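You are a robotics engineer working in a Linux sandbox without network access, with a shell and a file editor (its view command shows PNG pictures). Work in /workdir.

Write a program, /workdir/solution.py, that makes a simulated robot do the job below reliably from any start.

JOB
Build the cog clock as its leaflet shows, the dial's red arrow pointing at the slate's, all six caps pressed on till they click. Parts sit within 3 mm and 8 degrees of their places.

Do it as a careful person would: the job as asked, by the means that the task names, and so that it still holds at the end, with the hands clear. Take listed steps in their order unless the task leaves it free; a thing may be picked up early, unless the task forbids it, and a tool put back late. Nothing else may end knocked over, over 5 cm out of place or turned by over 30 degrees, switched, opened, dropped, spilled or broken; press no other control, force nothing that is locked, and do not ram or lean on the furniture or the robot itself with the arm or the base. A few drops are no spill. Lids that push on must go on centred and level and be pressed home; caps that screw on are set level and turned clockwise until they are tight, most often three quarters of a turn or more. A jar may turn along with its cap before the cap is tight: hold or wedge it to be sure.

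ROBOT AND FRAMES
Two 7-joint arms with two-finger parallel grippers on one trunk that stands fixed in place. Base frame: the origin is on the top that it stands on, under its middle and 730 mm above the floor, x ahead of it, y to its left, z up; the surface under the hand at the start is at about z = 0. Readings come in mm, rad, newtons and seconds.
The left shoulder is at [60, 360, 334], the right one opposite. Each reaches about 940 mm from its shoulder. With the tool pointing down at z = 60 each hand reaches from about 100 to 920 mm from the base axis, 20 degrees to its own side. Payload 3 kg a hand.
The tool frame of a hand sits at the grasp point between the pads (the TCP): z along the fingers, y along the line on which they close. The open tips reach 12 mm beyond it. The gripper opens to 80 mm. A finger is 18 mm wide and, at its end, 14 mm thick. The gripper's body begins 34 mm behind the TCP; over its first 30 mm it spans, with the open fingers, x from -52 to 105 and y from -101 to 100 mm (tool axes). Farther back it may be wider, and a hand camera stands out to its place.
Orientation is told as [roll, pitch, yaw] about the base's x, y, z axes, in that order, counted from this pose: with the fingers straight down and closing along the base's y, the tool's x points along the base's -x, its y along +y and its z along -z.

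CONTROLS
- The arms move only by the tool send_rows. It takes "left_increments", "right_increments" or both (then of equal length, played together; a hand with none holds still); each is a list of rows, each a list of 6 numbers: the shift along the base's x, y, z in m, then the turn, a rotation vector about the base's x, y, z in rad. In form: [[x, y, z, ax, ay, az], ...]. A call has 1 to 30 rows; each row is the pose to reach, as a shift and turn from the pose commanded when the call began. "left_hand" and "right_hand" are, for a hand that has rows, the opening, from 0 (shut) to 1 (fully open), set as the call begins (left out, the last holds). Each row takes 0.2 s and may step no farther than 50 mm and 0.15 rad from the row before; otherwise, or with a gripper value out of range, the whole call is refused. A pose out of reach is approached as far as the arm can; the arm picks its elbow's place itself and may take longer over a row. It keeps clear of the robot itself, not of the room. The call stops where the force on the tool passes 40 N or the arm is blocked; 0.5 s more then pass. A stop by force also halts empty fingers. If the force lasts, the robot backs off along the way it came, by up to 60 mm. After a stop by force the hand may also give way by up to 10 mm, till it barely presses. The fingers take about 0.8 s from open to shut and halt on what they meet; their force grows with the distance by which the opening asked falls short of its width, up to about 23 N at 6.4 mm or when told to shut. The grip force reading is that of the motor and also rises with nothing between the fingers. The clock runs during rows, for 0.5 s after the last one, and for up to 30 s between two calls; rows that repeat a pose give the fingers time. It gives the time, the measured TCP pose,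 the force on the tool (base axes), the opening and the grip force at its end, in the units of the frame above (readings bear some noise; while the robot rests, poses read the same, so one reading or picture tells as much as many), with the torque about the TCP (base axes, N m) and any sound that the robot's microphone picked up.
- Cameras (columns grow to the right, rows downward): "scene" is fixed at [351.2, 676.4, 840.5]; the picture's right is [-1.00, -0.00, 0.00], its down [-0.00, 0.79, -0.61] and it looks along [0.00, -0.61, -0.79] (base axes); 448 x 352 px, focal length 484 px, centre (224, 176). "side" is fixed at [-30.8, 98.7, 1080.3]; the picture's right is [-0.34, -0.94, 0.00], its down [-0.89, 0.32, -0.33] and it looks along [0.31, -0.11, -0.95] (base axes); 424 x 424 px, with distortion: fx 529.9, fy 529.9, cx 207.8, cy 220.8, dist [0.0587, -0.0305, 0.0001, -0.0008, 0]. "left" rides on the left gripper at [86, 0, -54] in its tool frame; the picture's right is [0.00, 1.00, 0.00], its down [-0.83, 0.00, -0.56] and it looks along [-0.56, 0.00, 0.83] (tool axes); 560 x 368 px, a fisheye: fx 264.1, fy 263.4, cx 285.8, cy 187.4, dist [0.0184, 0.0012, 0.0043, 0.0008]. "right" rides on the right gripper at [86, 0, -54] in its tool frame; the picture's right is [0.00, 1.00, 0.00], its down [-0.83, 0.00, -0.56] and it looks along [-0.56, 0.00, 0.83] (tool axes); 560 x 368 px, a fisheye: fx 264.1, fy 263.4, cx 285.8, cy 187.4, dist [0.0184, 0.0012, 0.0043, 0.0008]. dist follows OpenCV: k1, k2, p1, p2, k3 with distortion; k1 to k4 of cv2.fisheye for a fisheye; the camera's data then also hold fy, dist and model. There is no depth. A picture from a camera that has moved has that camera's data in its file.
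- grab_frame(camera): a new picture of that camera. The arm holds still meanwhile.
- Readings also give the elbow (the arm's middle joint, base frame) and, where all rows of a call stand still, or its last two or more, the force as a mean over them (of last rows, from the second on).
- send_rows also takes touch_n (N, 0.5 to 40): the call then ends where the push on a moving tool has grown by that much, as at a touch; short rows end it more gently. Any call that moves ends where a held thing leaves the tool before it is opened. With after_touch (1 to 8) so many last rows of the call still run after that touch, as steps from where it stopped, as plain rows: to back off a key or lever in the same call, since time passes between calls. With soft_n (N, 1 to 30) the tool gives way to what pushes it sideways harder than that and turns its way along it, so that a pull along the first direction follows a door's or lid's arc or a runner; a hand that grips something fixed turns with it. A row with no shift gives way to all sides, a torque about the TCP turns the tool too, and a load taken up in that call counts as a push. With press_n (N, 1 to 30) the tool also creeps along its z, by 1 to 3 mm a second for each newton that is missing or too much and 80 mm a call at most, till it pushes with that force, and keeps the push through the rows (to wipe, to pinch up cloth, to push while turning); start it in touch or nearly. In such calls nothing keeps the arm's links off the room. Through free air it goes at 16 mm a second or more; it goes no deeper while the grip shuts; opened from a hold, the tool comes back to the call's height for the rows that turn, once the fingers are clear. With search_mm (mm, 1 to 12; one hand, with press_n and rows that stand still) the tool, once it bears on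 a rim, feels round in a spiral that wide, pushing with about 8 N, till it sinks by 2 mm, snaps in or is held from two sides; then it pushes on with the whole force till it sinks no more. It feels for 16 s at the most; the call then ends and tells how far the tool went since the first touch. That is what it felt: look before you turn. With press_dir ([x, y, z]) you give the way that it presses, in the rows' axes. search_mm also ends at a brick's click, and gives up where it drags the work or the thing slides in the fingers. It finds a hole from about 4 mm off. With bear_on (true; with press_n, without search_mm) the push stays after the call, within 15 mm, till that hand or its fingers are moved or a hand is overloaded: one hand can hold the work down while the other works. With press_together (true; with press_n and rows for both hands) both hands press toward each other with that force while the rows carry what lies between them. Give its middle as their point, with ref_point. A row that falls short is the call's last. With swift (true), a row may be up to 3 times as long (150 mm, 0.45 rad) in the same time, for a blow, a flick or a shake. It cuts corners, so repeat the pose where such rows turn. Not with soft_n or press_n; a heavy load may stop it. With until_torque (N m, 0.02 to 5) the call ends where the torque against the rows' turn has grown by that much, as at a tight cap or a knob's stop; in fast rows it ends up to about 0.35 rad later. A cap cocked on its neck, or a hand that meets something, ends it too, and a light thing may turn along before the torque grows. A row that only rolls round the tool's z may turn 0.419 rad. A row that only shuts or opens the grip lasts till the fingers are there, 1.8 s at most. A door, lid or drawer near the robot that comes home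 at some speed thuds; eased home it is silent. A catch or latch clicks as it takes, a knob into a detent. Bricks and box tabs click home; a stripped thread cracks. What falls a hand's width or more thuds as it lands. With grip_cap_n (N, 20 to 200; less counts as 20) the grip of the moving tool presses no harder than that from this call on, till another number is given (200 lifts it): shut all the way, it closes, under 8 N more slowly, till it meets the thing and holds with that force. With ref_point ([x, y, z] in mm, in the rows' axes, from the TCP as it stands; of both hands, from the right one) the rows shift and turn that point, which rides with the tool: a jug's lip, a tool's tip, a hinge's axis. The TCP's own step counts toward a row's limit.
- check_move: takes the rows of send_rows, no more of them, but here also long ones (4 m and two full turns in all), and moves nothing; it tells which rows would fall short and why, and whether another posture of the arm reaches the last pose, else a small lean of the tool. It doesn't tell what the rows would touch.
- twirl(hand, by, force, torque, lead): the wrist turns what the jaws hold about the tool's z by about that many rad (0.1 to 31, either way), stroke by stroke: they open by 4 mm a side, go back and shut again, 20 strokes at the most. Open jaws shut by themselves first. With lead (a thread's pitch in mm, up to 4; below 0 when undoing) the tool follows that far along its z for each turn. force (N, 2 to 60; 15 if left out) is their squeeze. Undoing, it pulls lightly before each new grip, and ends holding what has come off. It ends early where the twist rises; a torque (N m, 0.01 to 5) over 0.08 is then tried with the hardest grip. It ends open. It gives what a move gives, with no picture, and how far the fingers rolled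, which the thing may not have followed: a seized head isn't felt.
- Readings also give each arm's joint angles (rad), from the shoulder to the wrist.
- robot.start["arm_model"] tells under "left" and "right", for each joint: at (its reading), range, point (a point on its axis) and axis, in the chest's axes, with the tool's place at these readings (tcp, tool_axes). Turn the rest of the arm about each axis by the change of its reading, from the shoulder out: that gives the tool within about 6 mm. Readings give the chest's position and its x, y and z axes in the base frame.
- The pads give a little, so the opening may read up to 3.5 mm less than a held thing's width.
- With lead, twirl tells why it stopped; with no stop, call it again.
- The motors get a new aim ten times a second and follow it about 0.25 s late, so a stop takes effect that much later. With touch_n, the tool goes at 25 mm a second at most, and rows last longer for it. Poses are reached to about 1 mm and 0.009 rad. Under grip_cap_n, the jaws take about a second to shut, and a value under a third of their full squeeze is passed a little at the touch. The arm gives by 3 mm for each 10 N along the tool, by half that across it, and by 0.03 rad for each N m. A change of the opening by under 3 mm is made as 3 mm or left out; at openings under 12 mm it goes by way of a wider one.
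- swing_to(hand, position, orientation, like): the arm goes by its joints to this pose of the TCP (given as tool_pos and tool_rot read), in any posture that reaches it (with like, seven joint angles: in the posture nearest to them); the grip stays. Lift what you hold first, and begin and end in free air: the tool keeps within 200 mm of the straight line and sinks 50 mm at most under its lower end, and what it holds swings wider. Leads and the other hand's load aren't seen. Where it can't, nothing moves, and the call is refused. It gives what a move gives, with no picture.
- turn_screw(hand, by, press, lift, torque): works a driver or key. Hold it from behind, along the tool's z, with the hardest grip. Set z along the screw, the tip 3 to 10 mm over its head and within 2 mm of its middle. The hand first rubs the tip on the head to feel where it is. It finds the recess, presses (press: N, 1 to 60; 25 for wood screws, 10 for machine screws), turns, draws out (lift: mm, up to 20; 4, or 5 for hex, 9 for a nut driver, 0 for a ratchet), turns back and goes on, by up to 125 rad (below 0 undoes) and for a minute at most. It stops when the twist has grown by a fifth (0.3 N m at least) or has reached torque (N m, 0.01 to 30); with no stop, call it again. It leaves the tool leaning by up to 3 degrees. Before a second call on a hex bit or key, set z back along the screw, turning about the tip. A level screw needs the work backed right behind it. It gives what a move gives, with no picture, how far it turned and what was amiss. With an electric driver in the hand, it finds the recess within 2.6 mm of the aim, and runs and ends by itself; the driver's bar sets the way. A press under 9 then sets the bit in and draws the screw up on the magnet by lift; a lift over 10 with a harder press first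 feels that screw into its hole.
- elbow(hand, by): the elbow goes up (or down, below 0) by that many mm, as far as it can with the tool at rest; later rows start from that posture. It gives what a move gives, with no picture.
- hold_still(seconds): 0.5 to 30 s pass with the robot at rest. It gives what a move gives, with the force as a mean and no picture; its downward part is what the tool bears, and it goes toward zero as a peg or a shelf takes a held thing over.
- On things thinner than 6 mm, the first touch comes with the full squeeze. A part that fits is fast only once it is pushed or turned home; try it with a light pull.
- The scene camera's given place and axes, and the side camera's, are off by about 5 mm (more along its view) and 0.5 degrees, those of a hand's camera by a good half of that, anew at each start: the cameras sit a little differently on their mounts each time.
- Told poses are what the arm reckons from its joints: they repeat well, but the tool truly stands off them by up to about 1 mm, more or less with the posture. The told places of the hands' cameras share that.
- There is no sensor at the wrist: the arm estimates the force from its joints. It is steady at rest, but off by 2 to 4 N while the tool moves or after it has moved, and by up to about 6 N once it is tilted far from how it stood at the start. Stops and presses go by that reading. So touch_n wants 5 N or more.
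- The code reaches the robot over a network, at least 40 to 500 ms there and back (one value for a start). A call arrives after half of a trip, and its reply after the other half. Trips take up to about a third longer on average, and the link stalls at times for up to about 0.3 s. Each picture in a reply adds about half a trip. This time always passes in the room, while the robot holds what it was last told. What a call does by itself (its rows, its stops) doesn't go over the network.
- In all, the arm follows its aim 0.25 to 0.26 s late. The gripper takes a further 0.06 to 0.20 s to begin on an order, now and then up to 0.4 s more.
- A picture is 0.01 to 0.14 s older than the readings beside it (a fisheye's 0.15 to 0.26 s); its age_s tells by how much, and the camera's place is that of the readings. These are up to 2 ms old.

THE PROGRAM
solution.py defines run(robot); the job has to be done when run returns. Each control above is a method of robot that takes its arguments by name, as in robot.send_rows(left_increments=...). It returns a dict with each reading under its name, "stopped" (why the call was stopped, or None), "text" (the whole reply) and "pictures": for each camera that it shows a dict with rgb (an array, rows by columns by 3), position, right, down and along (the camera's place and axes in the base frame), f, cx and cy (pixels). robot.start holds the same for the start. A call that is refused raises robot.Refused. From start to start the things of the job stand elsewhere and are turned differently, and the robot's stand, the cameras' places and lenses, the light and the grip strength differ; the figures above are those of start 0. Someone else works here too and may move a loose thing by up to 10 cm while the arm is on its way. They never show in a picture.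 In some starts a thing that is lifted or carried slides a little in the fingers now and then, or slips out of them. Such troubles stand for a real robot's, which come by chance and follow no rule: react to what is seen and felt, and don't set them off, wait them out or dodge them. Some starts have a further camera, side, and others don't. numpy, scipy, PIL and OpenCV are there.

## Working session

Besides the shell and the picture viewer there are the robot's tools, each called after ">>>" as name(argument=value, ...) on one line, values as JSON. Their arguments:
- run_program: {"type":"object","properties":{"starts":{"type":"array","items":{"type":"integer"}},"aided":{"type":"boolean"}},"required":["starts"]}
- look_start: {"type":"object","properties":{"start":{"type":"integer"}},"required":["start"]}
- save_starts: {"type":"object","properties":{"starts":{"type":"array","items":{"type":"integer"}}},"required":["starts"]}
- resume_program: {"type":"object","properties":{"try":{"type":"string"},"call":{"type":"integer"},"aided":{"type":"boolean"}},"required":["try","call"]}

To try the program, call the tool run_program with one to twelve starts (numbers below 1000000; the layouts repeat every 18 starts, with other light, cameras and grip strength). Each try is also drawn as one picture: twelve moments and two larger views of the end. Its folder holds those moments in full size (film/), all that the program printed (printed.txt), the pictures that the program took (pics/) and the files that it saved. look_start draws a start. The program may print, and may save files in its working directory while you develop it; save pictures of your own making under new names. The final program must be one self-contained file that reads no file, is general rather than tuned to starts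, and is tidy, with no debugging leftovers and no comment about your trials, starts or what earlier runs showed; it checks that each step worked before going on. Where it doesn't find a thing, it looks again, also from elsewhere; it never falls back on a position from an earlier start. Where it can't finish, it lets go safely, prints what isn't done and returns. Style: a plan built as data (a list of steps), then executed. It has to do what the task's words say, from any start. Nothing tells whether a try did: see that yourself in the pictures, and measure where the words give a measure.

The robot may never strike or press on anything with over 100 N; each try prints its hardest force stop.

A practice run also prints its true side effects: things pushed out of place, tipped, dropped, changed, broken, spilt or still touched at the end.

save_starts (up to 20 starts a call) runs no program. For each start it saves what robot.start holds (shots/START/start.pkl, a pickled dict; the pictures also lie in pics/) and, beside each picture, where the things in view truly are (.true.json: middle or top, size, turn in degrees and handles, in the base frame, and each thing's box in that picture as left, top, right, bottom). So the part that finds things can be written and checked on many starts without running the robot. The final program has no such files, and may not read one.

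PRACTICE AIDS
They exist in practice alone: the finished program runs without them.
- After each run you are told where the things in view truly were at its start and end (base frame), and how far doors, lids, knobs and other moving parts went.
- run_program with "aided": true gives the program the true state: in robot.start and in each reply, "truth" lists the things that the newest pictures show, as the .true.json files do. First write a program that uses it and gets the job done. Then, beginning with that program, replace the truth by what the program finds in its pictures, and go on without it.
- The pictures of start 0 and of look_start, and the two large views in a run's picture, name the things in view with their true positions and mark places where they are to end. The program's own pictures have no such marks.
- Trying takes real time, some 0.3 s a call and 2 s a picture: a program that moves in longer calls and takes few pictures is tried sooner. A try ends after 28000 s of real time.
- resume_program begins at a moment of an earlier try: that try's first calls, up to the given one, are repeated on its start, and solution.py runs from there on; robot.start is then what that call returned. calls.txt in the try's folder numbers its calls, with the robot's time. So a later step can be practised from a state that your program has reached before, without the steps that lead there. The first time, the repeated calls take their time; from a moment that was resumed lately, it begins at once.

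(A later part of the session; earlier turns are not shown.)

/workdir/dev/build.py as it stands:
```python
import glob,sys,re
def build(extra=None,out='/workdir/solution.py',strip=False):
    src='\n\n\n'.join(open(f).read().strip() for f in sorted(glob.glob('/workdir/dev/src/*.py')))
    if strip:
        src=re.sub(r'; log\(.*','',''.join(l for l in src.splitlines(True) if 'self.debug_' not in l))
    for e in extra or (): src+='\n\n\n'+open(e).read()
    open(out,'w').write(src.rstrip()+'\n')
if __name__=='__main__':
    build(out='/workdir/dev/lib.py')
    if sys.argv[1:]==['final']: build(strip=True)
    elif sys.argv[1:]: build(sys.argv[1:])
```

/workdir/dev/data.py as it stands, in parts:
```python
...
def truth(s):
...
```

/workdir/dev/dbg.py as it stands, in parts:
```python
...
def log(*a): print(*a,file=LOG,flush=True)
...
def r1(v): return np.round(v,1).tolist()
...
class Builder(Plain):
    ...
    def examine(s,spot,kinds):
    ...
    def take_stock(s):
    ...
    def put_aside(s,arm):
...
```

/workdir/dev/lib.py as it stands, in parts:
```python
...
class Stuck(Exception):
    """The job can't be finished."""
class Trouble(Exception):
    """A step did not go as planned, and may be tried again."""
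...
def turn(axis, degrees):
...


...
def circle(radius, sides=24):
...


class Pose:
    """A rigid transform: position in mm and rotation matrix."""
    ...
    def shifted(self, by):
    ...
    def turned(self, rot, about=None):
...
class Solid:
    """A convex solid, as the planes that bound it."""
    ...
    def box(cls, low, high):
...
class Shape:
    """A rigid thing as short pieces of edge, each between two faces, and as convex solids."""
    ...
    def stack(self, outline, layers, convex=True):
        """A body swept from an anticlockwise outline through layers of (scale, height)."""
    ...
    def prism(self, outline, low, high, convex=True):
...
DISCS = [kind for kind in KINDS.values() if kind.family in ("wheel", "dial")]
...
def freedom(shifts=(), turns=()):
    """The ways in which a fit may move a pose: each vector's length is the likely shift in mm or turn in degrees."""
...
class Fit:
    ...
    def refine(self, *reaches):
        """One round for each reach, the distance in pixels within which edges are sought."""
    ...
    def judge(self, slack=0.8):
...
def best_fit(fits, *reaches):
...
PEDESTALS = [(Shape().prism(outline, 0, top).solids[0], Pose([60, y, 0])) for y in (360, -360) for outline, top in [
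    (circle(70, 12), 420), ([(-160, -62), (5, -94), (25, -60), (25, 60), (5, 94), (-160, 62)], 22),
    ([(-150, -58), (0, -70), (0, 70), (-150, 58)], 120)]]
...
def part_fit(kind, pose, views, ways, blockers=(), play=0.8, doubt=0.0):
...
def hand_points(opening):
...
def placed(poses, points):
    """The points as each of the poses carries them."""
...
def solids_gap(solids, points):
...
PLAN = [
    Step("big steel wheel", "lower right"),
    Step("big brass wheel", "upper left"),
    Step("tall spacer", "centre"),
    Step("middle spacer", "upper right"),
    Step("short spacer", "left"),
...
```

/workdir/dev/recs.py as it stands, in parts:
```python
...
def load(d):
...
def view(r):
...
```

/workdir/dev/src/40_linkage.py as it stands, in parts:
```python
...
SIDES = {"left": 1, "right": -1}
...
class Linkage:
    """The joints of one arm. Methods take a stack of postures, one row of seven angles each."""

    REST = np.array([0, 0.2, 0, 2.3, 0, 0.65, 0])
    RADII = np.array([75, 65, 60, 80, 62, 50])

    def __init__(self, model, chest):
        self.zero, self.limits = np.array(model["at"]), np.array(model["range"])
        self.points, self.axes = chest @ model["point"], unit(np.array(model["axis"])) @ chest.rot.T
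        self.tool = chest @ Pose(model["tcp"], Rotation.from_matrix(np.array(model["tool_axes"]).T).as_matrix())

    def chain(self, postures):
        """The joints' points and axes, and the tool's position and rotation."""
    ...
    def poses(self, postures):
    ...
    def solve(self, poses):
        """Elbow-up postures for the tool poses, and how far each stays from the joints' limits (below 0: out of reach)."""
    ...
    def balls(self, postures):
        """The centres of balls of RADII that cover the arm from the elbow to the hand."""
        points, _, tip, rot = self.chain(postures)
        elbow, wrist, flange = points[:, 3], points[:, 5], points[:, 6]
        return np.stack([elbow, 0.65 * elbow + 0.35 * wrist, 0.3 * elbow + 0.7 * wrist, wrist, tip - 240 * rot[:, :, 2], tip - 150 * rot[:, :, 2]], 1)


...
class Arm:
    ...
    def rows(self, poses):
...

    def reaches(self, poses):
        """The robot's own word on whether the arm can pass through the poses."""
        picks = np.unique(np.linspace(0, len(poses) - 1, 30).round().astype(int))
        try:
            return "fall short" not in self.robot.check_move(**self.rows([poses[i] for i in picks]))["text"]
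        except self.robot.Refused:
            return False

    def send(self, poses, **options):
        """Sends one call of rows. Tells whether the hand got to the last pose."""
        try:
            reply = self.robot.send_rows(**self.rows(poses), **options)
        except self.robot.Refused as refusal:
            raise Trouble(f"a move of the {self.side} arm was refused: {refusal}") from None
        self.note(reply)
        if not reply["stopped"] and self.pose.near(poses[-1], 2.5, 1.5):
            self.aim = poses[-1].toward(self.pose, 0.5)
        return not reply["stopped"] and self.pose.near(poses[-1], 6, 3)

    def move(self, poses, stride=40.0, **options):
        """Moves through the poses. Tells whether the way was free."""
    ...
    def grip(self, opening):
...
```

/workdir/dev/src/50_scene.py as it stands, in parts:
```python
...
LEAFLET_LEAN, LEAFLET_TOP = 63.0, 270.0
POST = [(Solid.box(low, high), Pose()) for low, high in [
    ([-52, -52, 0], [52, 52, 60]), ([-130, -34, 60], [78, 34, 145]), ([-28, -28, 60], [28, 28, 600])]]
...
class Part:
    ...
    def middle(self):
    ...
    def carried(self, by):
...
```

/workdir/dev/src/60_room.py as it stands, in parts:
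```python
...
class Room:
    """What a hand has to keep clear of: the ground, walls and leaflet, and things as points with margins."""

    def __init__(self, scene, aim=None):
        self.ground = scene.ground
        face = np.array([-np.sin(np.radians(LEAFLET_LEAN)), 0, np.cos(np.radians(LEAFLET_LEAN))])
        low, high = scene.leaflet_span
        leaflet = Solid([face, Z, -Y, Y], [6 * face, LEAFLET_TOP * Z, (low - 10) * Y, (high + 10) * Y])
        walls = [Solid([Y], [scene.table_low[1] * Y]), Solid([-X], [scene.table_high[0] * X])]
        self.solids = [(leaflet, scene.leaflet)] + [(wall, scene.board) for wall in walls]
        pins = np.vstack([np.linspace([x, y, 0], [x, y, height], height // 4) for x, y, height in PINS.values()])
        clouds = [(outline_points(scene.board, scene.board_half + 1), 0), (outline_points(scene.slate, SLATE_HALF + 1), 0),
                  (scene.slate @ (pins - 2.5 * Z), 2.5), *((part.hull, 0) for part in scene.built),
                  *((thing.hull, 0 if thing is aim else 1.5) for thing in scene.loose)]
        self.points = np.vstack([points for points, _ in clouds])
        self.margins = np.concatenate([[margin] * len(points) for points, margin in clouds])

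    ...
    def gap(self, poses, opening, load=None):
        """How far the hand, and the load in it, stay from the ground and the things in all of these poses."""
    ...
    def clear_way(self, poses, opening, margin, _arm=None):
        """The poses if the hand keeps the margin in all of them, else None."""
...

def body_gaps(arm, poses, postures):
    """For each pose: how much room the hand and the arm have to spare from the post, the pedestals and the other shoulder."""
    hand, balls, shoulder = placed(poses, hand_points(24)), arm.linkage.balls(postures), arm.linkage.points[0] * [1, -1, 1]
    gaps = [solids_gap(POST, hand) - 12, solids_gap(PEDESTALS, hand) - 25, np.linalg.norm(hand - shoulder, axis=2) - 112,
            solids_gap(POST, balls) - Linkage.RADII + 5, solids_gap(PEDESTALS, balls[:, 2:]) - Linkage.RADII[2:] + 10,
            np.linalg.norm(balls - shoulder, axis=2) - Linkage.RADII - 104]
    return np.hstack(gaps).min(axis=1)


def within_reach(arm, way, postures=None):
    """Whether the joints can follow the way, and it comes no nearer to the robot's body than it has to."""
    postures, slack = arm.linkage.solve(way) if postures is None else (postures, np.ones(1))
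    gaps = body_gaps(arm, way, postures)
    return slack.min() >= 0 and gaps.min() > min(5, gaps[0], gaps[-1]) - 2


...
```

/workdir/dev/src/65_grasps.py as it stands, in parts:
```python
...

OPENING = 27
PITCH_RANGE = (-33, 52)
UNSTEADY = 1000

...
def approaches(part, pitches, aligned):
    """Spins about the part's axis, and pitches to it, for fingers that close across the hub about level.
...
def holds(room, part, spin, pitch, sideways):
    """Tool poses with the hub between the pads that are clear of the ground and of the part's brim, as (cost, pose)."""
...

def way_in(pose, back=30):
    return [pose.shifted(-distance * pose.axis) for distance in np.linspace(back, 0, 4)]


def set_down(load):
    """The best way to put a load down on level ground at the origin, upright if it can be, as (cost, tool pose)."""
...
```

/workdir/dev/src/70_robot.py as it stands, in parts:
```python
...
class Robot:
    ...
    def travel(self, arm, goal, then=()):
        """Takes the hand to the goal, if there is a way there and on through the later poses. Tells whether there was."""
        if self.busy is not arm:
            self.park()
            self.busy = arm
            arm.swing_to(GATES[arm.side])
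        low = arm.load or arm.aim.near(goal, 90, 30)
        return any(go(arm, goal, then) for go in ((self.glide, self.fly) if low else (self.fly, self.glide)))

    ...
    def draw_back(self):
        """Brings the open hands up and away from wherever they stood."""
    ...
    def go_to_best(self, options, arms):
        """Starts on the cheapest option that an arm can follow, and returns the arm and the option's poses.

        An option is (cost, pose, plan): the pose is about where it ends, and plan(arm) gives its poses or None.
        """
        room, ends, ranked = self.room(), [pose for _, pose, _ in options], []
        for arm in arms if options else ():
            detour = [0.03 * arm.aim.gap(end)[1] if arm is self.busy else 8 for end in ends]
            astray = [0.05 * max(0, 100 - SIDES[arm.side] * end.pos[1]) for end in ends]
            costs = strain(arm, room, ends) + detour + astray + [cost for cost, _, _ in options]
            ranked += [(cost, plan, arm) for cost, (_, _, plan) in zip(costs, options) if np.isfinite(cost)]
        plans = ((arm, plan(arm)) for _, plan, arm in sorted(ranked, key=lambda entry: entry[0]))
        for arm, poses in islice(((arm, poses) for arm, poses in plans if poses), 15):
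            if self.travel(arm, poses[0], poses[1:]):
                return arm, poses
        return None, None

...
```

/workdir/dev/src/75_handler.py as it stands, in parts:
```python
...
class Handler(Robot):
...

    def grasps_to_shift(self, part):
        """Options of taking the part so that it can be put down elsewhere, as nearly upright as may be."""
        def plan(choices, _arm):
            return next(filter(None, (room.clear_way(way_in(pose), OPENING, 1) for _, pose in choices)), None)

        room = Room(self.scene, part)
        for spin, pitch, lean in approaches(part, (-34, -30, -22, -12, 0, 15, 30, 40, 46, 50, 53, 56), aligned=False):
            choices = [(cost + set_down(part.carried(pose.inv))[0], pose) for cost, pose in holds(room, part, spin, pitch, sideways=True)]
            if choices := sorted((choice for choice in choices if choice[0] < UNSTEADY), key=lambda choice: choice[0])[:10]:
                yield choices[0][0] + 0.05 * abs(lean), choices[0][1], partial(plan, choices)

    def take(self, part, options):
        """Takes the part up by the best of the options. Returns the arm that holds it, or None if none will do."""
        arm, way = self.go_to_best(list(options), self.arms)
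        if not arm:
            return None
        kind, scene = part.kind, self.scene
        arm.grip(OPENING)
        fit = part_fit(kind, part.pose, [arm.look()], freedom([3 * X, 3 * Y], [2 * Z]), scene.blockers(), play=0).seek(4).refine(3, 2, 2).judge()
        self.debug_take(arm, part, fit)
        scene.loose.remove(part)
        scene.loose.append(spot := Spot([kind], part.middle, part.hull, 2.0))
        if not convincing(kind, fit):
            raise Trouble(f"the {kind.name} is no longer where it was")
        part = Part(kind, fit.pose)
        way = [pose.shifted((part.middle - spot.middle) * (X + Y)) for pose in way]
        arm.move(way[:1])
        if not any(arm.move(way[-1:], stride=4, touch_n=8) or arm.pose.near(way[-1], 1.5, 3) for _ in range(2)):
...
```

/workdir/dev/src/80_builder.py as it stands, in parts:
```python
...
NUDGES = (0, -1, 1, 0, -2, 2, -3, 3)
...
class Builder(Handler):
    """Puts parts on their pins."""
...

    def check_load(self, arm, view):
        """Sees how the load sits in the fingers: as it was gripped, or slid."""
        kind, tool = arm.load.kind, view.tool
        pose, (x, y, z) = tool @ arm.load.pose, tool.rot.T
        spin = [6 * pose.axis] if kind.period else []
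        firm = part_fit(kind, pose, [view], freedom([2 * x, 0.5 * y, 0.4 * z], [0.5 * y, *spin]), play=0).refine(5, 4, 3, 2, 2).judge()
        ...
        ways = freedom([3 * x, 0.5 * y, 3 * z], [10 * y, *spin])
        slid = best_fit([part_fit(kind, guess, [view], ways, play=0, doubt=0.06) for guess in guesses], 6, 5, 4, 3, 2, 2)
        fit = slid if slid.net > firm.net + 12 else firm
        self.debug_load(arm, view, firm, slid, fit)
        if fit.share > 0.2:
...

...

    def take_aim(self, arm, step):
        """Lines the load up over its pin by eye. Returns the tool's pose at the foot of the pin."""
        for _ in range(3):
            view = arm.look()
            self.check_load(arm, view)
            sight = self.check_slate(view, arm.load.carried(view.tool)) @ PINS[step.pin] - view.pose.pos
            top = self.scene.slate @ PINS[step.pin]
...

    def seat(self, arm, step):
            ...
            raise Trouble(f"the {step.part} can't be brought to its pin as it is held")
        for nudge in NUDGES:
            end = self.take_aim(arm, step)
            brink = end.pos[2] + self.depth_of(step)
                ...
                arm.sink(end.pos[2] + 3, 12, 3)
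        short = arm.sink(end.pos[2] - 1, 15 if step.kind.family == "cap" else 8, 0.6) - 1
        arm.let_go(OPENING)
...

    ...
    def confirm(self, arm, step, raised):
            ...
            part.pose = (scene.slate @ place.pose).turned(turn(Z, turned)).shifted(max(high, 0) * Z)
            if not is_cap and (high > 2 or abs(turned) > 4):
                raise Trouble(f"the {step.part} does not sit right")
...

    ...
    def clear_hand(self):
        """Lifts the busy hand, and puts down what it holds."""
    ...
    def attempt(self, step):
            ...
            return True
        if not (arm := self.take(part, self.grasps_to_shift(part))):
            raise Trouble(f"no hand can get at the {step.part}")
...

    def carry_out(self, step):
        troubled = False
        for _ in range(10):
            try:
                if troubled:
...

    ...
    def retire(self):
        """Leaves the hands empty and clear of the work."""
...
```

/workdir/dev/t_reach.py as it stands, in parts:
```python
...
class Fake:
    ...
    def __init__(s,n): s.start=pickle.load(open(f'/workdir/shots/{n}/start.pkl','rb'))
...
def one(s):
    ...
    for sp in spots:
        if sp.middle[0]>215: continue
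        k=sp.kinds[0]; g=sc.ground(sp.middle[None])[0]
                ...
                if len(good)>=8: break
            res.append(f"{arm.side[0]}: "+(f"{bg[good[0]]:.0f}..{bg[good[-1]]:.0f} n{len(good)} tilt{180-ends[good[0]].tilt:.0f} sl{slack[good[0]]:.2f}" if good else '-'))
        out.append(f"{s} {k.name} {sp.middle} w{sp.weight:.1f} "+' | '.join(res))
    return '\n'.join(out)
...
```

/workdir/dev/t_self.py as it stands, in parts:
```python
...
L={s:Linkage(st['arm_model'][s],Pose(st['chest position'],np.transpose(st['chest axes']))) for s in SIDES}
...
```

```bash
cd /workdir && python -c "
import cv2,numpy as np
a=cv2.imread('start0/pics/000_scene.png'); b=cv2.imread('start0/pics/000_side.png')
a=cv2.resize(a,None,fx=2,fy=2,interpolation=cv2.INTER_CUBIC); b=cv2.resize(b,(704,704),interpolation=cv2.INTER_CUBIC)
cv2.imwrite('view/a.png',np.hstack([a[:704],b]))"; ls runs/019_start1 runs/019_start1/film; python - <<'EOF'
import pickle,numpy as np
np.set_printoptions(precision=3,suppress=True,linewidth=200)
s=pickle.load(open('/workdir/shots/0/start.pkl','rb'))
for k in('left','right'):
    m=s['arm_model'][k]; print(k,np.array(m['at'])); print(np.c_[m['point'],m['axis']])
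EOF
```

```text
runs/019_start1:
calls.txt
film
film.png
log.txt
pics
printed.txt
rec.pkl
solution.py

runs/019_start1/film:
00_0s.png
01_54s.png
02_102s.png
03_167s.png
04_267s.png
05_423s.png
06_581s.png
07_758s.png
08_937s.png
09_1158s.png
10_1428s.png
11_1716s.png
left [ 0.315  0.27   0.093  1.914 -0.031  0.959  0.423]
[[ 60.    360.      0.      0.      0.     -1.   ]
 [ 60.    360.      0.      0.31    0.951   0.   ]
 [140.    333.9   304.6    -0.253   0.083  -0.964]
 [212.9   302.1   282.7     0.394   0.919  -0.025]
 [543.9   156.    129.7    -0.747   0.336   0.574]
 [543.9   156.    129.7     0.41    0.912   0.001]
 [624.2   120.     22.7    -0.     -0.      1.   ]]
right [ 0.005 -0.301 -0.002  2.417 -0.001  1.026  0.003]
[[  60.    -360.       0.       0.       0.       1.   ]
 [  60.    -360.       0.      -0.005    1.       0.   ]
 [ -33.7   -360.5    301.8     -0.296   -0.002    0.955]
 [  45.1   -360.2    326.3     -0.003    1.       0.001]
 [ 416.2   -359.     197.7      0.855    0.003   -0.518]
 [ 416.2   -359.     197.7     -0.004    1.      -0.   ]
 [ 504.2   -358.7     90.7      0.      -0.      -1.   ]]
```

View /workdir/view/a.png

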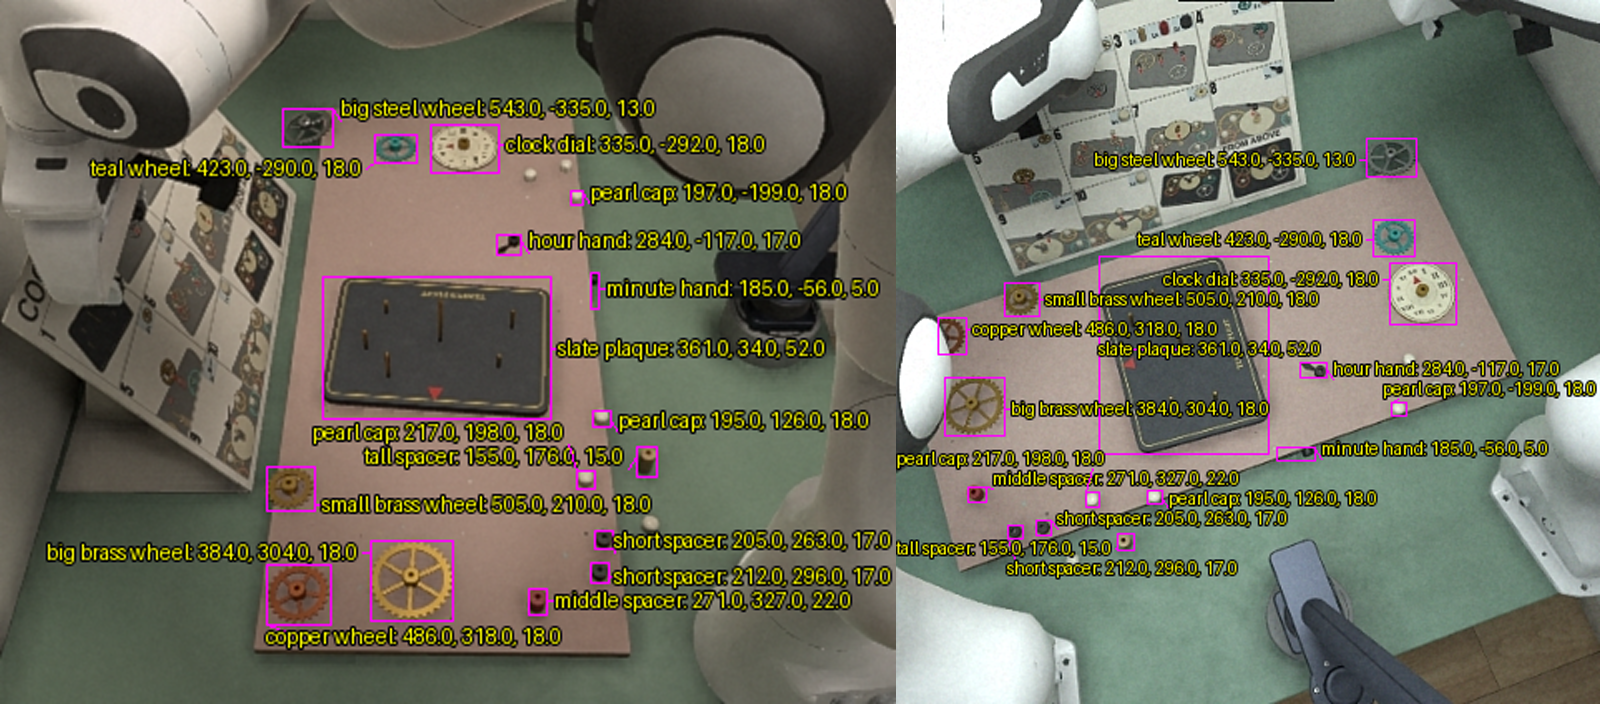

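```bash
cd /workdir && python - <<'EOF'
import re
def sub(f,a,b):
    s=open(f).read(); assert s.count(a)==1,(f,a,s.count(a)); open(f,'w').write(s.replace(a,b))
f='dev/src/40_linkage.py'
sub(f,"RADII = np.array([75, 65, 60, 80, 62, 50])","RADII = np.array([58, 58, 62, 50, 58, 52, 58, 50])")
sub(f,'''        points, _, tip, rot = self.chain(postures)
        elbow, wrist, flange = points[:, 3], points[:, 5], points[:, 6]
        return np.stack([elbow, 0.65 * elbow + 0.35 * wrist, 0.3 * elbow + 0.7 * wrist, wrist, tip - 240 * rot[:, :, 2], tip - 150 * rot[:, :, 2]], 1)
''','''        points, axes, tip, rot = self.chain(postures)
        elbow, wrist, hinge, aside, ahead = points[:, 3], points[:, 5], axes[:, 3], axes[:, 5], rot[:, :, 2]
        forearm = axes[:, 4] * ((elbow - wrist) * axes[:, 4]).sum(axis=1, keepdims=True)
        return np.stack([elbow - 55 * hinge, elbow + 55 * hinge, wrist + 0.68 * forearm, wrist + 0.33 * forearm + 60 * aside,
                         wrist, wrist + 80 * aside, tip - 235 * ahead, tip - 150 * ahead], 1)
''')
EOF
python dev/build.py && cd dev && cat > t_self4.py <<'EOF'
from t_self import *
np.set_printoptions(precision=0,suppress=True,linewidth=200,legacy='1.25')
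for side in SIDES:
    R=[s for s in S if s[0]==side]; P=[s[1] for s in R]; lab=np.array([s[2] for s in R]); q,sl=L[side].solve(P); b=L[side].balls(q); H=placed(P,hand_points(24)); sh=L[side].points[0]*[1,-1,1]
    F=dict(hsh=np.linalg.norm(H-sh,axis=2).min(1),bsh=(np.linalg.norm(b-sh,axis=2)-Linkage.RADII).min(1),bped=(solids_gap(PEDESTALS,b[:,3:])-Linkage.RADII[3:]).min(1),hped=solids_gap(PEDESTALS,H).min(1))
    for k,f in F.items(): print(side,k,'ok',np.sort(f[lab=='ok'])[:8],'other',np.sort(f[lab=='other'])[::3],'body',np.sort(f[(lab=='body')&(F['hped']>33)]) if k=='bped' else '')
EOF
python t_self4.py
```

```text
left hsh ok [ 97.  98. 102. 104. 104. 106. 111. 112.] other [ 95. 106. 114. 147. 176.] body 
left bsh ok [ 80.  98. 100. 101. 101. 102. 103. 111.] other [ 75.  97. 123. 136. 187.] body 
left bped ok [-1. -0.  2.  7.  7. 12. 12. 16.] other [  6.  25.  40.  64. 115.] body [ -2.  56.  80.  81.  81.  83. 128.]
left hped ok [-3.  6. 15. 17. 17. 17. 18. 19.] other [12. 27. 36. 51. 93.] body 
right hsh ok [102. 103. 106. 107. 108. 115. 115. 116.] other [ 97. 102. 114. 125. 135. 154.] body 
right bsh ok [80. 83. 83. 85. 87. 87. 93. 94.] other [ 76.  86.  91. 100. 114. 125.] body 
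right bped ok [-35. -32. -22. -17. -16. -14. -13. -11.] other [-39.  17.  20.  29.  37.  47.] body [ 12.  16.  71.  75. 101.]
right hped ok [ 2.  6.  6.  7.  8. 10. 11. 11.] other [-5. 26. 34. 39. 47. 59.] body 
```

```bash
cd /workdir && python -c "
import cv2,numpy as np,glob
F=sorted(glob.glob('runs/019_start3/film/*.png')); I=[cv2.imread(f) for f in F]; print(I[0].shape)
I=[cv2.resize(i,(640,480)) for i in I]
cv2.imwrite('view/a.png',np.vstack([np.hstack(I[0:1]+I[3:5]),np.hstack(I[8:11])]))"
```

```text
(400, 640, 3)
```

View /workdir/view/a.png

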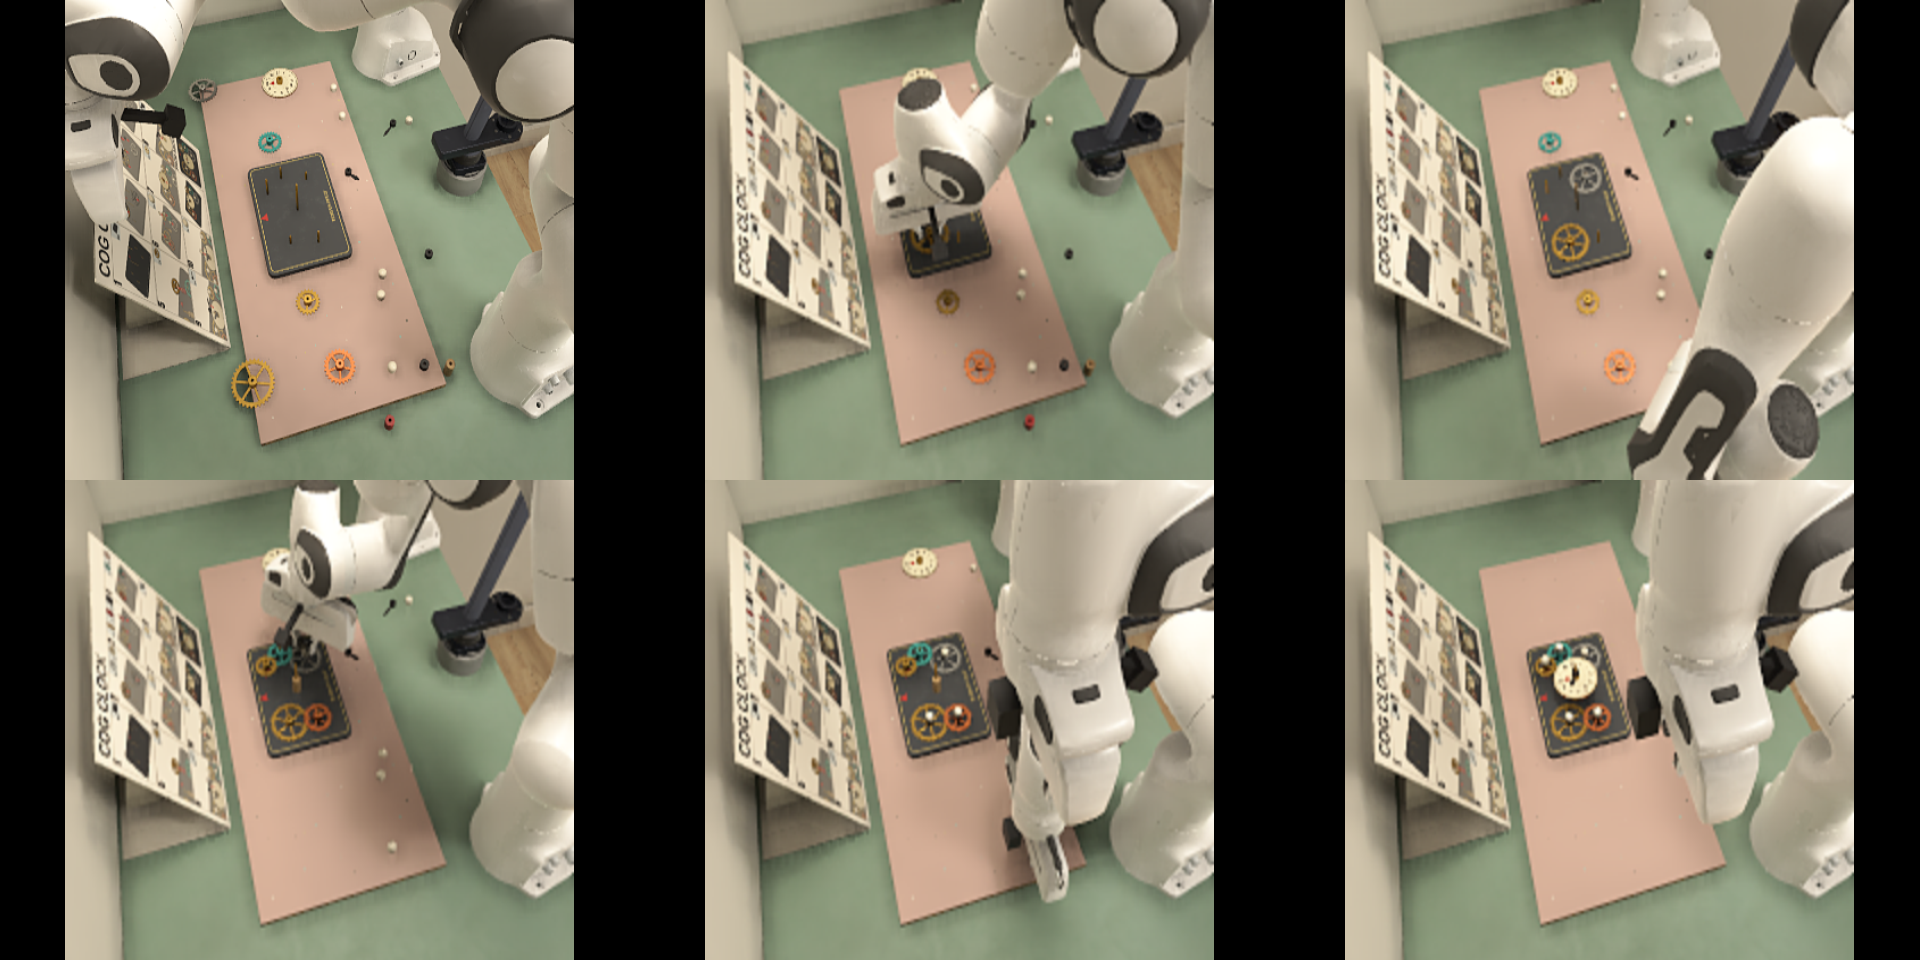

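```bash
cd /workdir/dev && cat > t_self4.py <<'EOF'
from t_self import *
np.set_printoptions(precision=0,suppress=True,linewidth=200,legacy='1.25')
for side in SIDES:
    R=[s for s in S if s[0]==side]; P=[s[1] for s in R]; lab=np.array([s[2] for s in R]); q,sl=L[side].solve(P); b=L[side].balls(q); H=placed(P,hand_points(24)); sh=L[side].points[0]*[1,-1,1]
    def d(p,h):
        v=p-sh; v[...,1]-=np.clip(v[...,1],-h,h); return np.linalg.norm(v,axis=-1)
    for h in (0,70):
        f=np.minimum(d(H,h).min(1),(d(b,h)-Linkage.RADII).min(1)); print(side,h,'ok',np.sort(f[lab=='ok'])[:12],'other',np.sort(f[lab=='other']))
    g=solids_gap(PEDESTALS,b)-Linkage.RADII; g[:,:3]=99; g[lab!='ok']=99
    for i in np.argsort(g.min(1))[:4]: k=g[i].argmin(); print('  ',k,g[i,k].round(),b[i,k])
EOF
python t_self4.py
```

```text
left 0 ok [ 80.  97.  98. 100. 101. 101. 102. 102. 103. 104. 111. 111.] other [ 75.  94.  95.  97.  98. 106. 110. 113. 114. 123. 127. 136. 147. 169.]
left 70 ok [51. 55. 60. 61. 61. 62. 62. 66. 66. 67. 67. 68.] other [ 44.  48.  54.  59.  59.  62.  63.  64.  65.  68.  82.  96. 117. 168.]
   6 -1.0 [ 153. -277.  189.]
   6 -0.0 [  74. -234.  183.]
   3 2.0 [135. 265. 443.]
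   6 7.0 [ 177. -290.  190.]
right 0 ok [80. 83. 83. 85. 87. 87. 93. 94. 94. 94. 95. 95.] other [ 76.  80.  82.  86.  88.  89.  91.  95.  99.  99. 100. 102. 111. 112. 114. 114. 116. 128.]
right 70 ok [21. 38. 38. 45. 46. 48. 51. 54. 54. 57. 58. 58.] other [19. 36. 38. 40. 48. 52. 53. 55. 55. 55. 56. 57. 59. 60. 61. 64. 66. 66.]
   5 -35.0 [130. 310. 229.]
   5 -32.0 [119. 294. 217.]
   6 -22.0 [122. 276. 224.]
   5 -17.0 [147. 302. 217.]
```

```bash
cd /workdir && cat > dev/ed.py <<'EOF'
def sub(f,a,b):
    f='/workdir/dev/src/'+f if '/' not in f else f
    s=open(f).read(); assert s.count(a)==1,(f,a,s.count(a)); open(f,'w').write(s.replace(a,b))
def between(f,a,b,new):
    """replace from the start of a up to (not including) b"""
    f='/workdir/dev/src/'+f if '/' not in f else f
    s=open(f).read(); assert s.count(a)==1,(f,a,s.count(a)); i=s.index(a); j=s.index(b,i+len(a)) if b else len(s); open(f,'w').write(s[:i]+new+s[j:])
EOF
python - <<'EOF'
import sys; sys.path.insert(0,'dev')
from ed import *
between('50_scene.py','POST = [','PEDESTALS','''POST = [(solid, Pose()) for solid in [
    Shape().prism(circle(52, 12), 0, 60).solids[0], Solid.box([-130, -34, 60], [78, 34, 145]), Solid.box([-28, -28, 60], [28, 28, 600])]]
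''')
between('60_room.py','def body_gaps(','def within_reach','''def body_gaps(arm, poses, postures):
    """For each pose: how much room the hand and the arm have to spare from the post, the pedestals and the other shoulder."""
    hand, balls = placed(poses, hand_points(24)), arm.linkage.balls(postures)
    points, radii = np.hstack([hand, balls]), np.r_[[0] * hand.shape[1], Linkage.RADII]
    shoulder = np.linalg.norm(np.maximum(np.abs(points - arm.linkage.points[0] * [1, -1, 1]) - 70 * Y, 0), axis=2) - 58
    return np.hstack([np.minimum(solids_gap(POST, points), shoulder) - radii - 14, (solids_gap(PEDESTALS, hand) - 25) / 2,
                      solids_gap(PEDESTALS, balls[:, 4:]) - Linkage.RADII[4:]]).min(axis=1)


''')
sub('60_room.py','def __init__(self, scene, aim=None):','def __init__(self, scene, aim=None, ignored=None):')
sub('60_room.py','for thing in scene.loose)]','for thing in scene.loose if thing is not ignored)]')
sub('65_grasps.py','OPENING = 27\n','OPENING = 27\nOFFSETS = (0, -13, 13, -26, 26)\n')
sub('65_grasps.py','def way_in(','''def opening_for(part, pose):
    """How wide the fingers have to be to come down around a part that may lie off their middle."""
    return round(OPENING + 2 * abs((pose.inv @ part.middle)[1]))


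def way_in(''')
between('75_handler.py','    def grasps_to_shift','    def take(','''    def grasps_to_shift(self, part):
        """Options of taking the part so that it can be put down elsewhere, as nearly upright as may be.

        Where the hand can't get over a small part, the fingers open wide, and one of them sweeps it to the middle.
        """
        def plan(choices, offset, _arm):
            for pose in (pose.shifted(offset * pose.rot[:, 1]) for _, pose in choices):
                opening = opening_for(part, pose)
                if room.clear_way(way_in(pose), opening, 1) and all(rest.gap([pose], o) > 1 for o in range(OPENING, opening, 13)):
                    return way_in(pose)
            return None

        room, rest = Room(self.scene, part), Room(self.scene, ignored=part)
        for spin, pitch, lean in approaches(part, (-34, -30, -22, -12, 0, 15, 30, 40, 46, 50, 53, 56), aligned=False):
            choices = [(cost + set_down(part.carried(pose.inv))[0], pose) for cost, pose in holds(room, part, spin, pitch, sideways=True)]
            if choices := sorted((choice for choice in choices if choice[0] < UNSTEADY), key=lambda choice: choice[0])[:10]:
                cost, pose = choices[0]
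                for offset in OFFSETS[:1] if part.kind in DISCS else OFFSETS:
                    yield cost + 0.05 * abs(lean) + 5 * abs(offset) ** 0.5, pose.shifted(offset * pose.rot[:, 1]), partial(plan, choices, offset)

''')
sub('75_handler.py','''        kind, scene = part.kind, self.scene
        arm.grip(OPENING)
''','''        kind, scene, opening = part.kind, self.scene, opening_for(part, way[-1])
        arm.grip(opening)
''')
sub('75_handler.py','''            arm.grip(OPENING)
            arm.move(way[:1])
            raise Trouble(f"the fingers did not close''','''            arm.grip(opening)
            arm.move(way[:1])
            raise Trouble(f"the fingers did not close''')
between('40_linkage.py','    def reaches(','    def send(','''    def verdict(self, poses):
        """The robot's own word on a move through the poses."""
        picks = np.unique(np.linspace(0, len(poses) - 1, 30).round().astype(int))
        try:
            return self.robot.check_move(**self.rows([poses[i] for i in picks]))["text"]
        except self.robot.Refused:
            return "would fall short"

    def reaches(self, poses):
        return "fall short" not in self.verdict(poses)

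    def barred_from(self, pose):
        """Whether the robot's own body keeps the hand from the pose in every posture."""
        verdict = self.verdict([pose])
        return "would meet" in verdict and "no clear posture" in verdict

''')
sub('70_robot.py','''        low = arm.load or''','''        if then and body_gaps(arm, then[-1:], arm.linkage.solve(then[-1:])[0])[0] < 10 and arm.barred_from(then[-1]):
            return False
        low = arm.load or''')
EOF
python dev/build.py; sed -i 's/if sp.middle\[0\]>215: continue/if sp.middle[0]>160 and not (sp.middle[0]<190 and abs(sp.middle[1])>290): continue/; s/        out.append(f"{s} {k.name}/        if max(best)<12: out.append(f"{s} {k.name}/; s/res=\[\]$/res=[]; best=[]/; s/            res.append(f"{arm.side/            best.append(bg[good[0]] if good else -99); res.append(f"{arm.side/' dev/t_reach.py; time timeout 550 python dev/t_reach.py
```

```text
0 cap [155. 242.   5.] w1.0 l: - | r: 6..3 n4 tilt40 sl0.90
1 cap [  55. -169.    5.] w1.0 l: 1..-4 n8 tilt40 sl0.91 | r: 7..2 n8 tilt30 sl0.03
1 cap [ 63. 157.   5.] w1.0 l: 5..2 n8 tilt12 sl0.03 | r: 1..-2 n8 tilt40 sl0.92
2 cap [  80. -228.    5.] w1.0 l: -2..-7 n8 tilt53 sl0.97 | r: 3..1 n8 tilt50 sl0.15
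2 cap [79. 58.  5.] w1.0 l: 8..6 n8 tilt53 sl0.28 | r: 7..5 n8 tilt53 sl0.75
2 cap [119.  33.   5.] w1.0 l: 9..5 n8 tilt30 sl0.38 | r: 9..5 n8 tilt30 sl0.57
3 cap [  59. -158.    5.] w1.0 l: 2..-1 n8 tilt40 sl0.88 | r: 4..1 n8 tilt46 sl0.14
3 tall spacer [176. 353.   5.] w0.8 l: 7..4 n8 tilt50 sl0.12 | r: 8..5 n8 tilt34 sl0.60
4 cap [ 56. 246.   5.] w1.0 l: -9..-14 n8 tilt50 sl0.11 | r: -6..-10 n8 tilt34 sl0.51
5 cap [  55. -144.    5.] w1.0 l: 4..1 n8 tilt40 sl0.89 | r: 6..3 n8 tilt53 sl0.21
5 short spacer [129. -26.   5.] w0.9 l: 8..4 n8 tilt40 sl0.81 | r: 7..3 n8 tilt40 sl0.35
6 cap [  56. -203.    5.] w1.0 l: -2..-8 n8 tilt46 sl0.91 | r: 4..-0 n8 tilt40 sl0.07
7 cap [158. 260.   5.] w1.0 l: 9..5 n3 tilt40 sl0.08 | r: 7..5 n3 tilt40 sl0.92
8 cap [  3. 239.   5.] w1.0 l: -5..-11 n8 tilt40 sl0.05 | r: -16..-22 n8 tilt46 sl0.96
8 short spacer [  41. -224.    5.] w0.9 l: -9..-13 n8 tilt40 sl0.12 | r: -2..-6 n8 tilt40 sl0.04
8 cap [ 36. 200.   5.] w1.0 l: 3..-4 n8 tilt30 sl0.02 | r: -11..-11 n1 tilt30 sl0.99
8 tall spacer [ 86. 208.   5.] w0.9 l: 10..6 n5 tilt34 sl0.03 | r: 9..5 n8 tilt34 sl0.88
9 cap [-33. 111.   5.] w1.0 l: 9..2 n8 tilt30 sl0.12 | r: -14..-20 n8 tilt50 sl0.87
9 cap [-26. 208.   5.] w1.0 l: 7..3 n8 tilt30 sl0.04 | r: -8..-17 n8 tilt40 sl0.82
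9 cap [  50. -127.    5.] w1.0 l: 4..-2 n8 tilt40 sl0.93 | r: 6..1 n8 tilt30 sl0.11
9 cap [ 60. 159.   5.] w1.0 l: 5..2 n8 tilt12 sl0.03 | r: 0..-4 n8 tilt30 sl0.87
9 short spacer [114.  43.   5.] w1.0 l: 6..-7 n8 tilt40 sl0.33 | r: 6..-7 n8 tilt40 sl0.69
9 middle spacer [128. 251.   5.] w0.9 l: -1..-5 n7 tilt46 sl0.09 | r: 7..-1 n8 tilt30 sl0.56
9 cap [ 152. -301.   17.] w1.0 l: 2..-2 n8 tilt34 sl0.79 | r: 1..-2 n8 tilt46 sl0.04
10 short spacer [182. 314.   5.] w0.8 l: - | r: -25..-29 n8 tilt15 sl0.82
12 cap [105.  35.   5.] w1.0 l: 0..-4 n8 tilt30 sl0.36 | r: 4..-4 n7 tilt40 sl0.82
12 cap [ 132. -447.    5.] w0.3 l: -15..-29 n8 tilt46 sl0.27 | r: 3..1 n8 tilt53 sl0.15
13 short spacer [97. 60.  5.] w1.0 l: 10..2 n4 tilt30 sl0.20 | r: 3..-1 n7 tilt30 sl0.71
13 short spacer [ 154. -430.    5.] w0.8 l: -8..-21 n8 tilt40 sl0.29 | r: 3..-2 n8 tilt53 sl0.15
14 tall spacer [164. 301.   5.] w0.9 l: 9..5 n8 tilt53 sl0.14 | r: 9..5 n8 tilt53 sl0.60
15 cap [ 61. 212.   5.] w1.0 l: 6..3 n8 tilt40 sl0.08 | r: 2..-0 n8 tilt50 sl0.92
16 tall spacer [175. 342.   5.] w0.7 l: 9..7 n8 tilt53 sl0.14 | r: 9..7 n8 tilt53 sl0.78
17 cap [  14. -197.    5.] w1.0 l: -10..-12 n8 tilt46 sl0.96 | r: 4..2 n8 tilt22 sl0.02
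17 tall spacer [ 93. 260.   5.] w0.8 l: -4..-7 n8 tilt53 sl0.09 | r: -1..-7 n8 tilt34 sl0.47
17 cap [ 119. -223.    5.] w1.0 l: 5..0 n8 tilt22 sl0.89 | r: 10..-6 n8 tilt46 sl0.14
17 short spacer [ 179. -385.   17.] w0.9 l: 5..-1 n8 tilt46 sl0.39 | r: 9..4 n8 tilt53 sl0.16
real	2m20.995s
user	4m21.044s
sys	0m6.512s
```

```bash
cd /workdir && python - <<'EOF'
import re,collections,glob
D=collections.defaultdict(list)
for f in glob.glob('runs/01[89]_*/log.txt'):
    for l in open(f):
        if l.startswith('STEP'): k=' '.join(l.split()[2:4]) if 'cap' not in l else 'cap'
        m=re.match(r'  load .*firm sh([\d.]+)',l)
        if m: D[k].append(m.group(1)[1:]+('S' if 'SLID' in l else ''))
for k,v in D.items(): print(k,' '.join(sorted(v)))
EOF
python -c "
import sys; sys.path.insert(0,'dev'); import data
for t in data.truth(10):
    if t['centre'][0]<230: print(t['name'],t['centre'],t.get('tilt'),t.get('yaw'))"
```

```text
big steel .49 .51 .52 .52 .57 .60 .60 .62
big brass .56 .56 .58 .61 .61 .64 .66
tall spacer .62 .66 .69 .70 .71 .75
middle spacer .57 .62 .62S .63 .64 .73 .75 .83
short spacer .14S .16 .22S .23S .27S .33 .34S .35S .38 .40 .40S .42S .44 .46S .49S .49S .50S .50S .52S .53S .54 .56 .56S .58S .60 .66 .68 .69 .71 .72 .75
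teal wheel .60 .62 .62 .63 .64
copper wheel .30 .33 .35 .35 .37 .37 .39 .40 .43
small brass .53 .54 .54 .55 .56 .60 .63
cap .39 .41 .41 .44 .44 .45 .46 .46 .49S .53 .54S .55 .56 .56 .56 .56 .57 .57S .58 .58 .58S .60 .60 .61 .64 .66 .69 .72
dial centre .70 .76 .76 .76 .79
hour hand .39 .44 .47
minute hand .32 .32 .44
minute hand [136.0, -55.0, 5.0] 0 127.0
pearl cap [125.0, 136.0, 6.0] 0 -97.0
pearl cap [205.0, -188.0, 18.0] 0 77.0
short spacer [182.0, 313.0, 8.0] 90 94.0
```

```bash
cd /workdir && python - <<'EOF'
import sys; sys.path.insert(0,'dev')
from ed import *
between('80_builder.py','    def check_load(','        fit = slid if','''    def check_load(self, arm, view, knocked):
        """Sees how the load sits in the fingers: as it was gripped, or slid, or tipped."""
        kind, tool = arm.load.kind, view.tool
        pose, (x, y, z) = tool @ arm.load.pose, tool.rot.T
        spin = [3 * pose.axis] if kind.period else []
        firm = part_fit(kind, pose, [view], freedom([2 * x, 0.5 * y, 0.4 * z], [0.5 * y, *spin]), play=0).refine(5, 4, 3, 2, 2).judge()
        tips = (-14, 0, 14) if firm.share < (0.5 if knocked else 0.28) else (0,)
        guesses = [pose.turned(turn(y, degrees), tool.pos + 8 * z).shifted(-sunk * Z) for degrees in tips for sunk in (0, 3)]
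        ways = freedom([3 * x, 0.5 * y, 3 * z], [(0.5 + 0.7 * max(tips)) * y, *spin])
        slid = best_fit([part_fit(kind, guess, [view], ways, play=0, doubt=0.06) for guess in guesses], 6, 5, 4, 3, 2, 2)
''')
sub('80_builder.py','def take_aim(self, arm, step):','def take_aim(self, arm, step, knocked):')
sub('80_builder.py','self.check_load(arm, view)\n','self.check_load(arm, view, knocked)\n')
sub('80_builder.py','''        for nudge in NUDGES:
            end = self.take_aim(arm, step)''','''        for misses, nudge in enumerate(NUDGES):
            end = self.take_aim(arm, step, knocked=misses > 0)''')
sub('80_builder.py','15 if step.kind.family == "cap" else 8','8')
sub('80_builder.py','abs(turned) > 4','abs(turned) > 5')
between('80_builder.py','        if not (arm := self.take(part, self.grasps_to_shift','    def carry_out','''        if not self.shift(part):
            self.make_room(part)
        return False

''')
sub('80_builder.py','for _ in range(10):\n            try:','for _ in range(14):\n            try:')
open('dev/src/75_handler.py','a').write('''
    def shift(self, part):
        """Puts the part at a free place. Tells whether a hand could get at it."""
        if arm := self.take(part, self.grasps_to_shift(part)):
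            self.put_aside(arm)
        return bool(arm)

    def make_room(self, part):
        """Clears away the nearest neighbour of the part that a hand can get at."""
        def distance(thing):
            return np.linalg.norm(thing.hull - part.middle, axis=1).min()

        for thing in sorted(self.scene.loose, key=distance):
            if thing is not part and thing in self.scene.loose and distance(thing) < 140:
                neighbour = thing if isinstance(thing, Part) else self.examine(thing, thing.kinds)
                if not neighbour or self.shift(neighbour):
                    return
        raise Stuck(f"no hand can get at the {part.kind.name}")
''')
between('70_robot.py','        plans = ((arm, plan(arm))','            if self.travel','''        ranked.sort(key=lambda entry: entry[0])
        if ranked:
            least, _, first = ranked[0]
            ranked.sort(key=lambda entry: ((entry[0] - least) // 30, entry[2] is not first))
        plans = ((arm, plan(arm)) for _, plan, arm in ranked)
        for arm, poses in islice(((arm, poses) for arm, poses in plans if poses), 60):
''')
EOF
cat > dev/x_near.py <<'EOF'
def run(robot):
    b=Builder(robot); b.step=PLAN[0]; b.draw_back(); b.take_stock()
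    near=lambda t: t.middle[0]<125 or (t.middle[0]<190 and abs(t.middle[1])>235)
    for t in sorted([t for t in b.scene.loose if near(t)],key=lambda t:-t.middle[0]):
        log('STEP',b.spy.n,[k.name for k in t.kinds],r1(t.middle),f't {b.spy.t:.0f} cpu {time.process_time():.0f}')
        try:
            if t not in b.scene.loose: continue
            p=t if isinstance(t,Part) else b.examine(t,t.kinds)
            if p and not b.shift(p): log('  NOWAY')
        except Trouble as e:
            log('  TROUBLE',e)
            try: b.clear_hand()
            except Trouble as e: log('  TROUBLE2',e)
    b.retire()
EOF
python dev/build.py dev/dbg.py dev/x_near.py && python -c "import solution"
```

```text
(no output)
```

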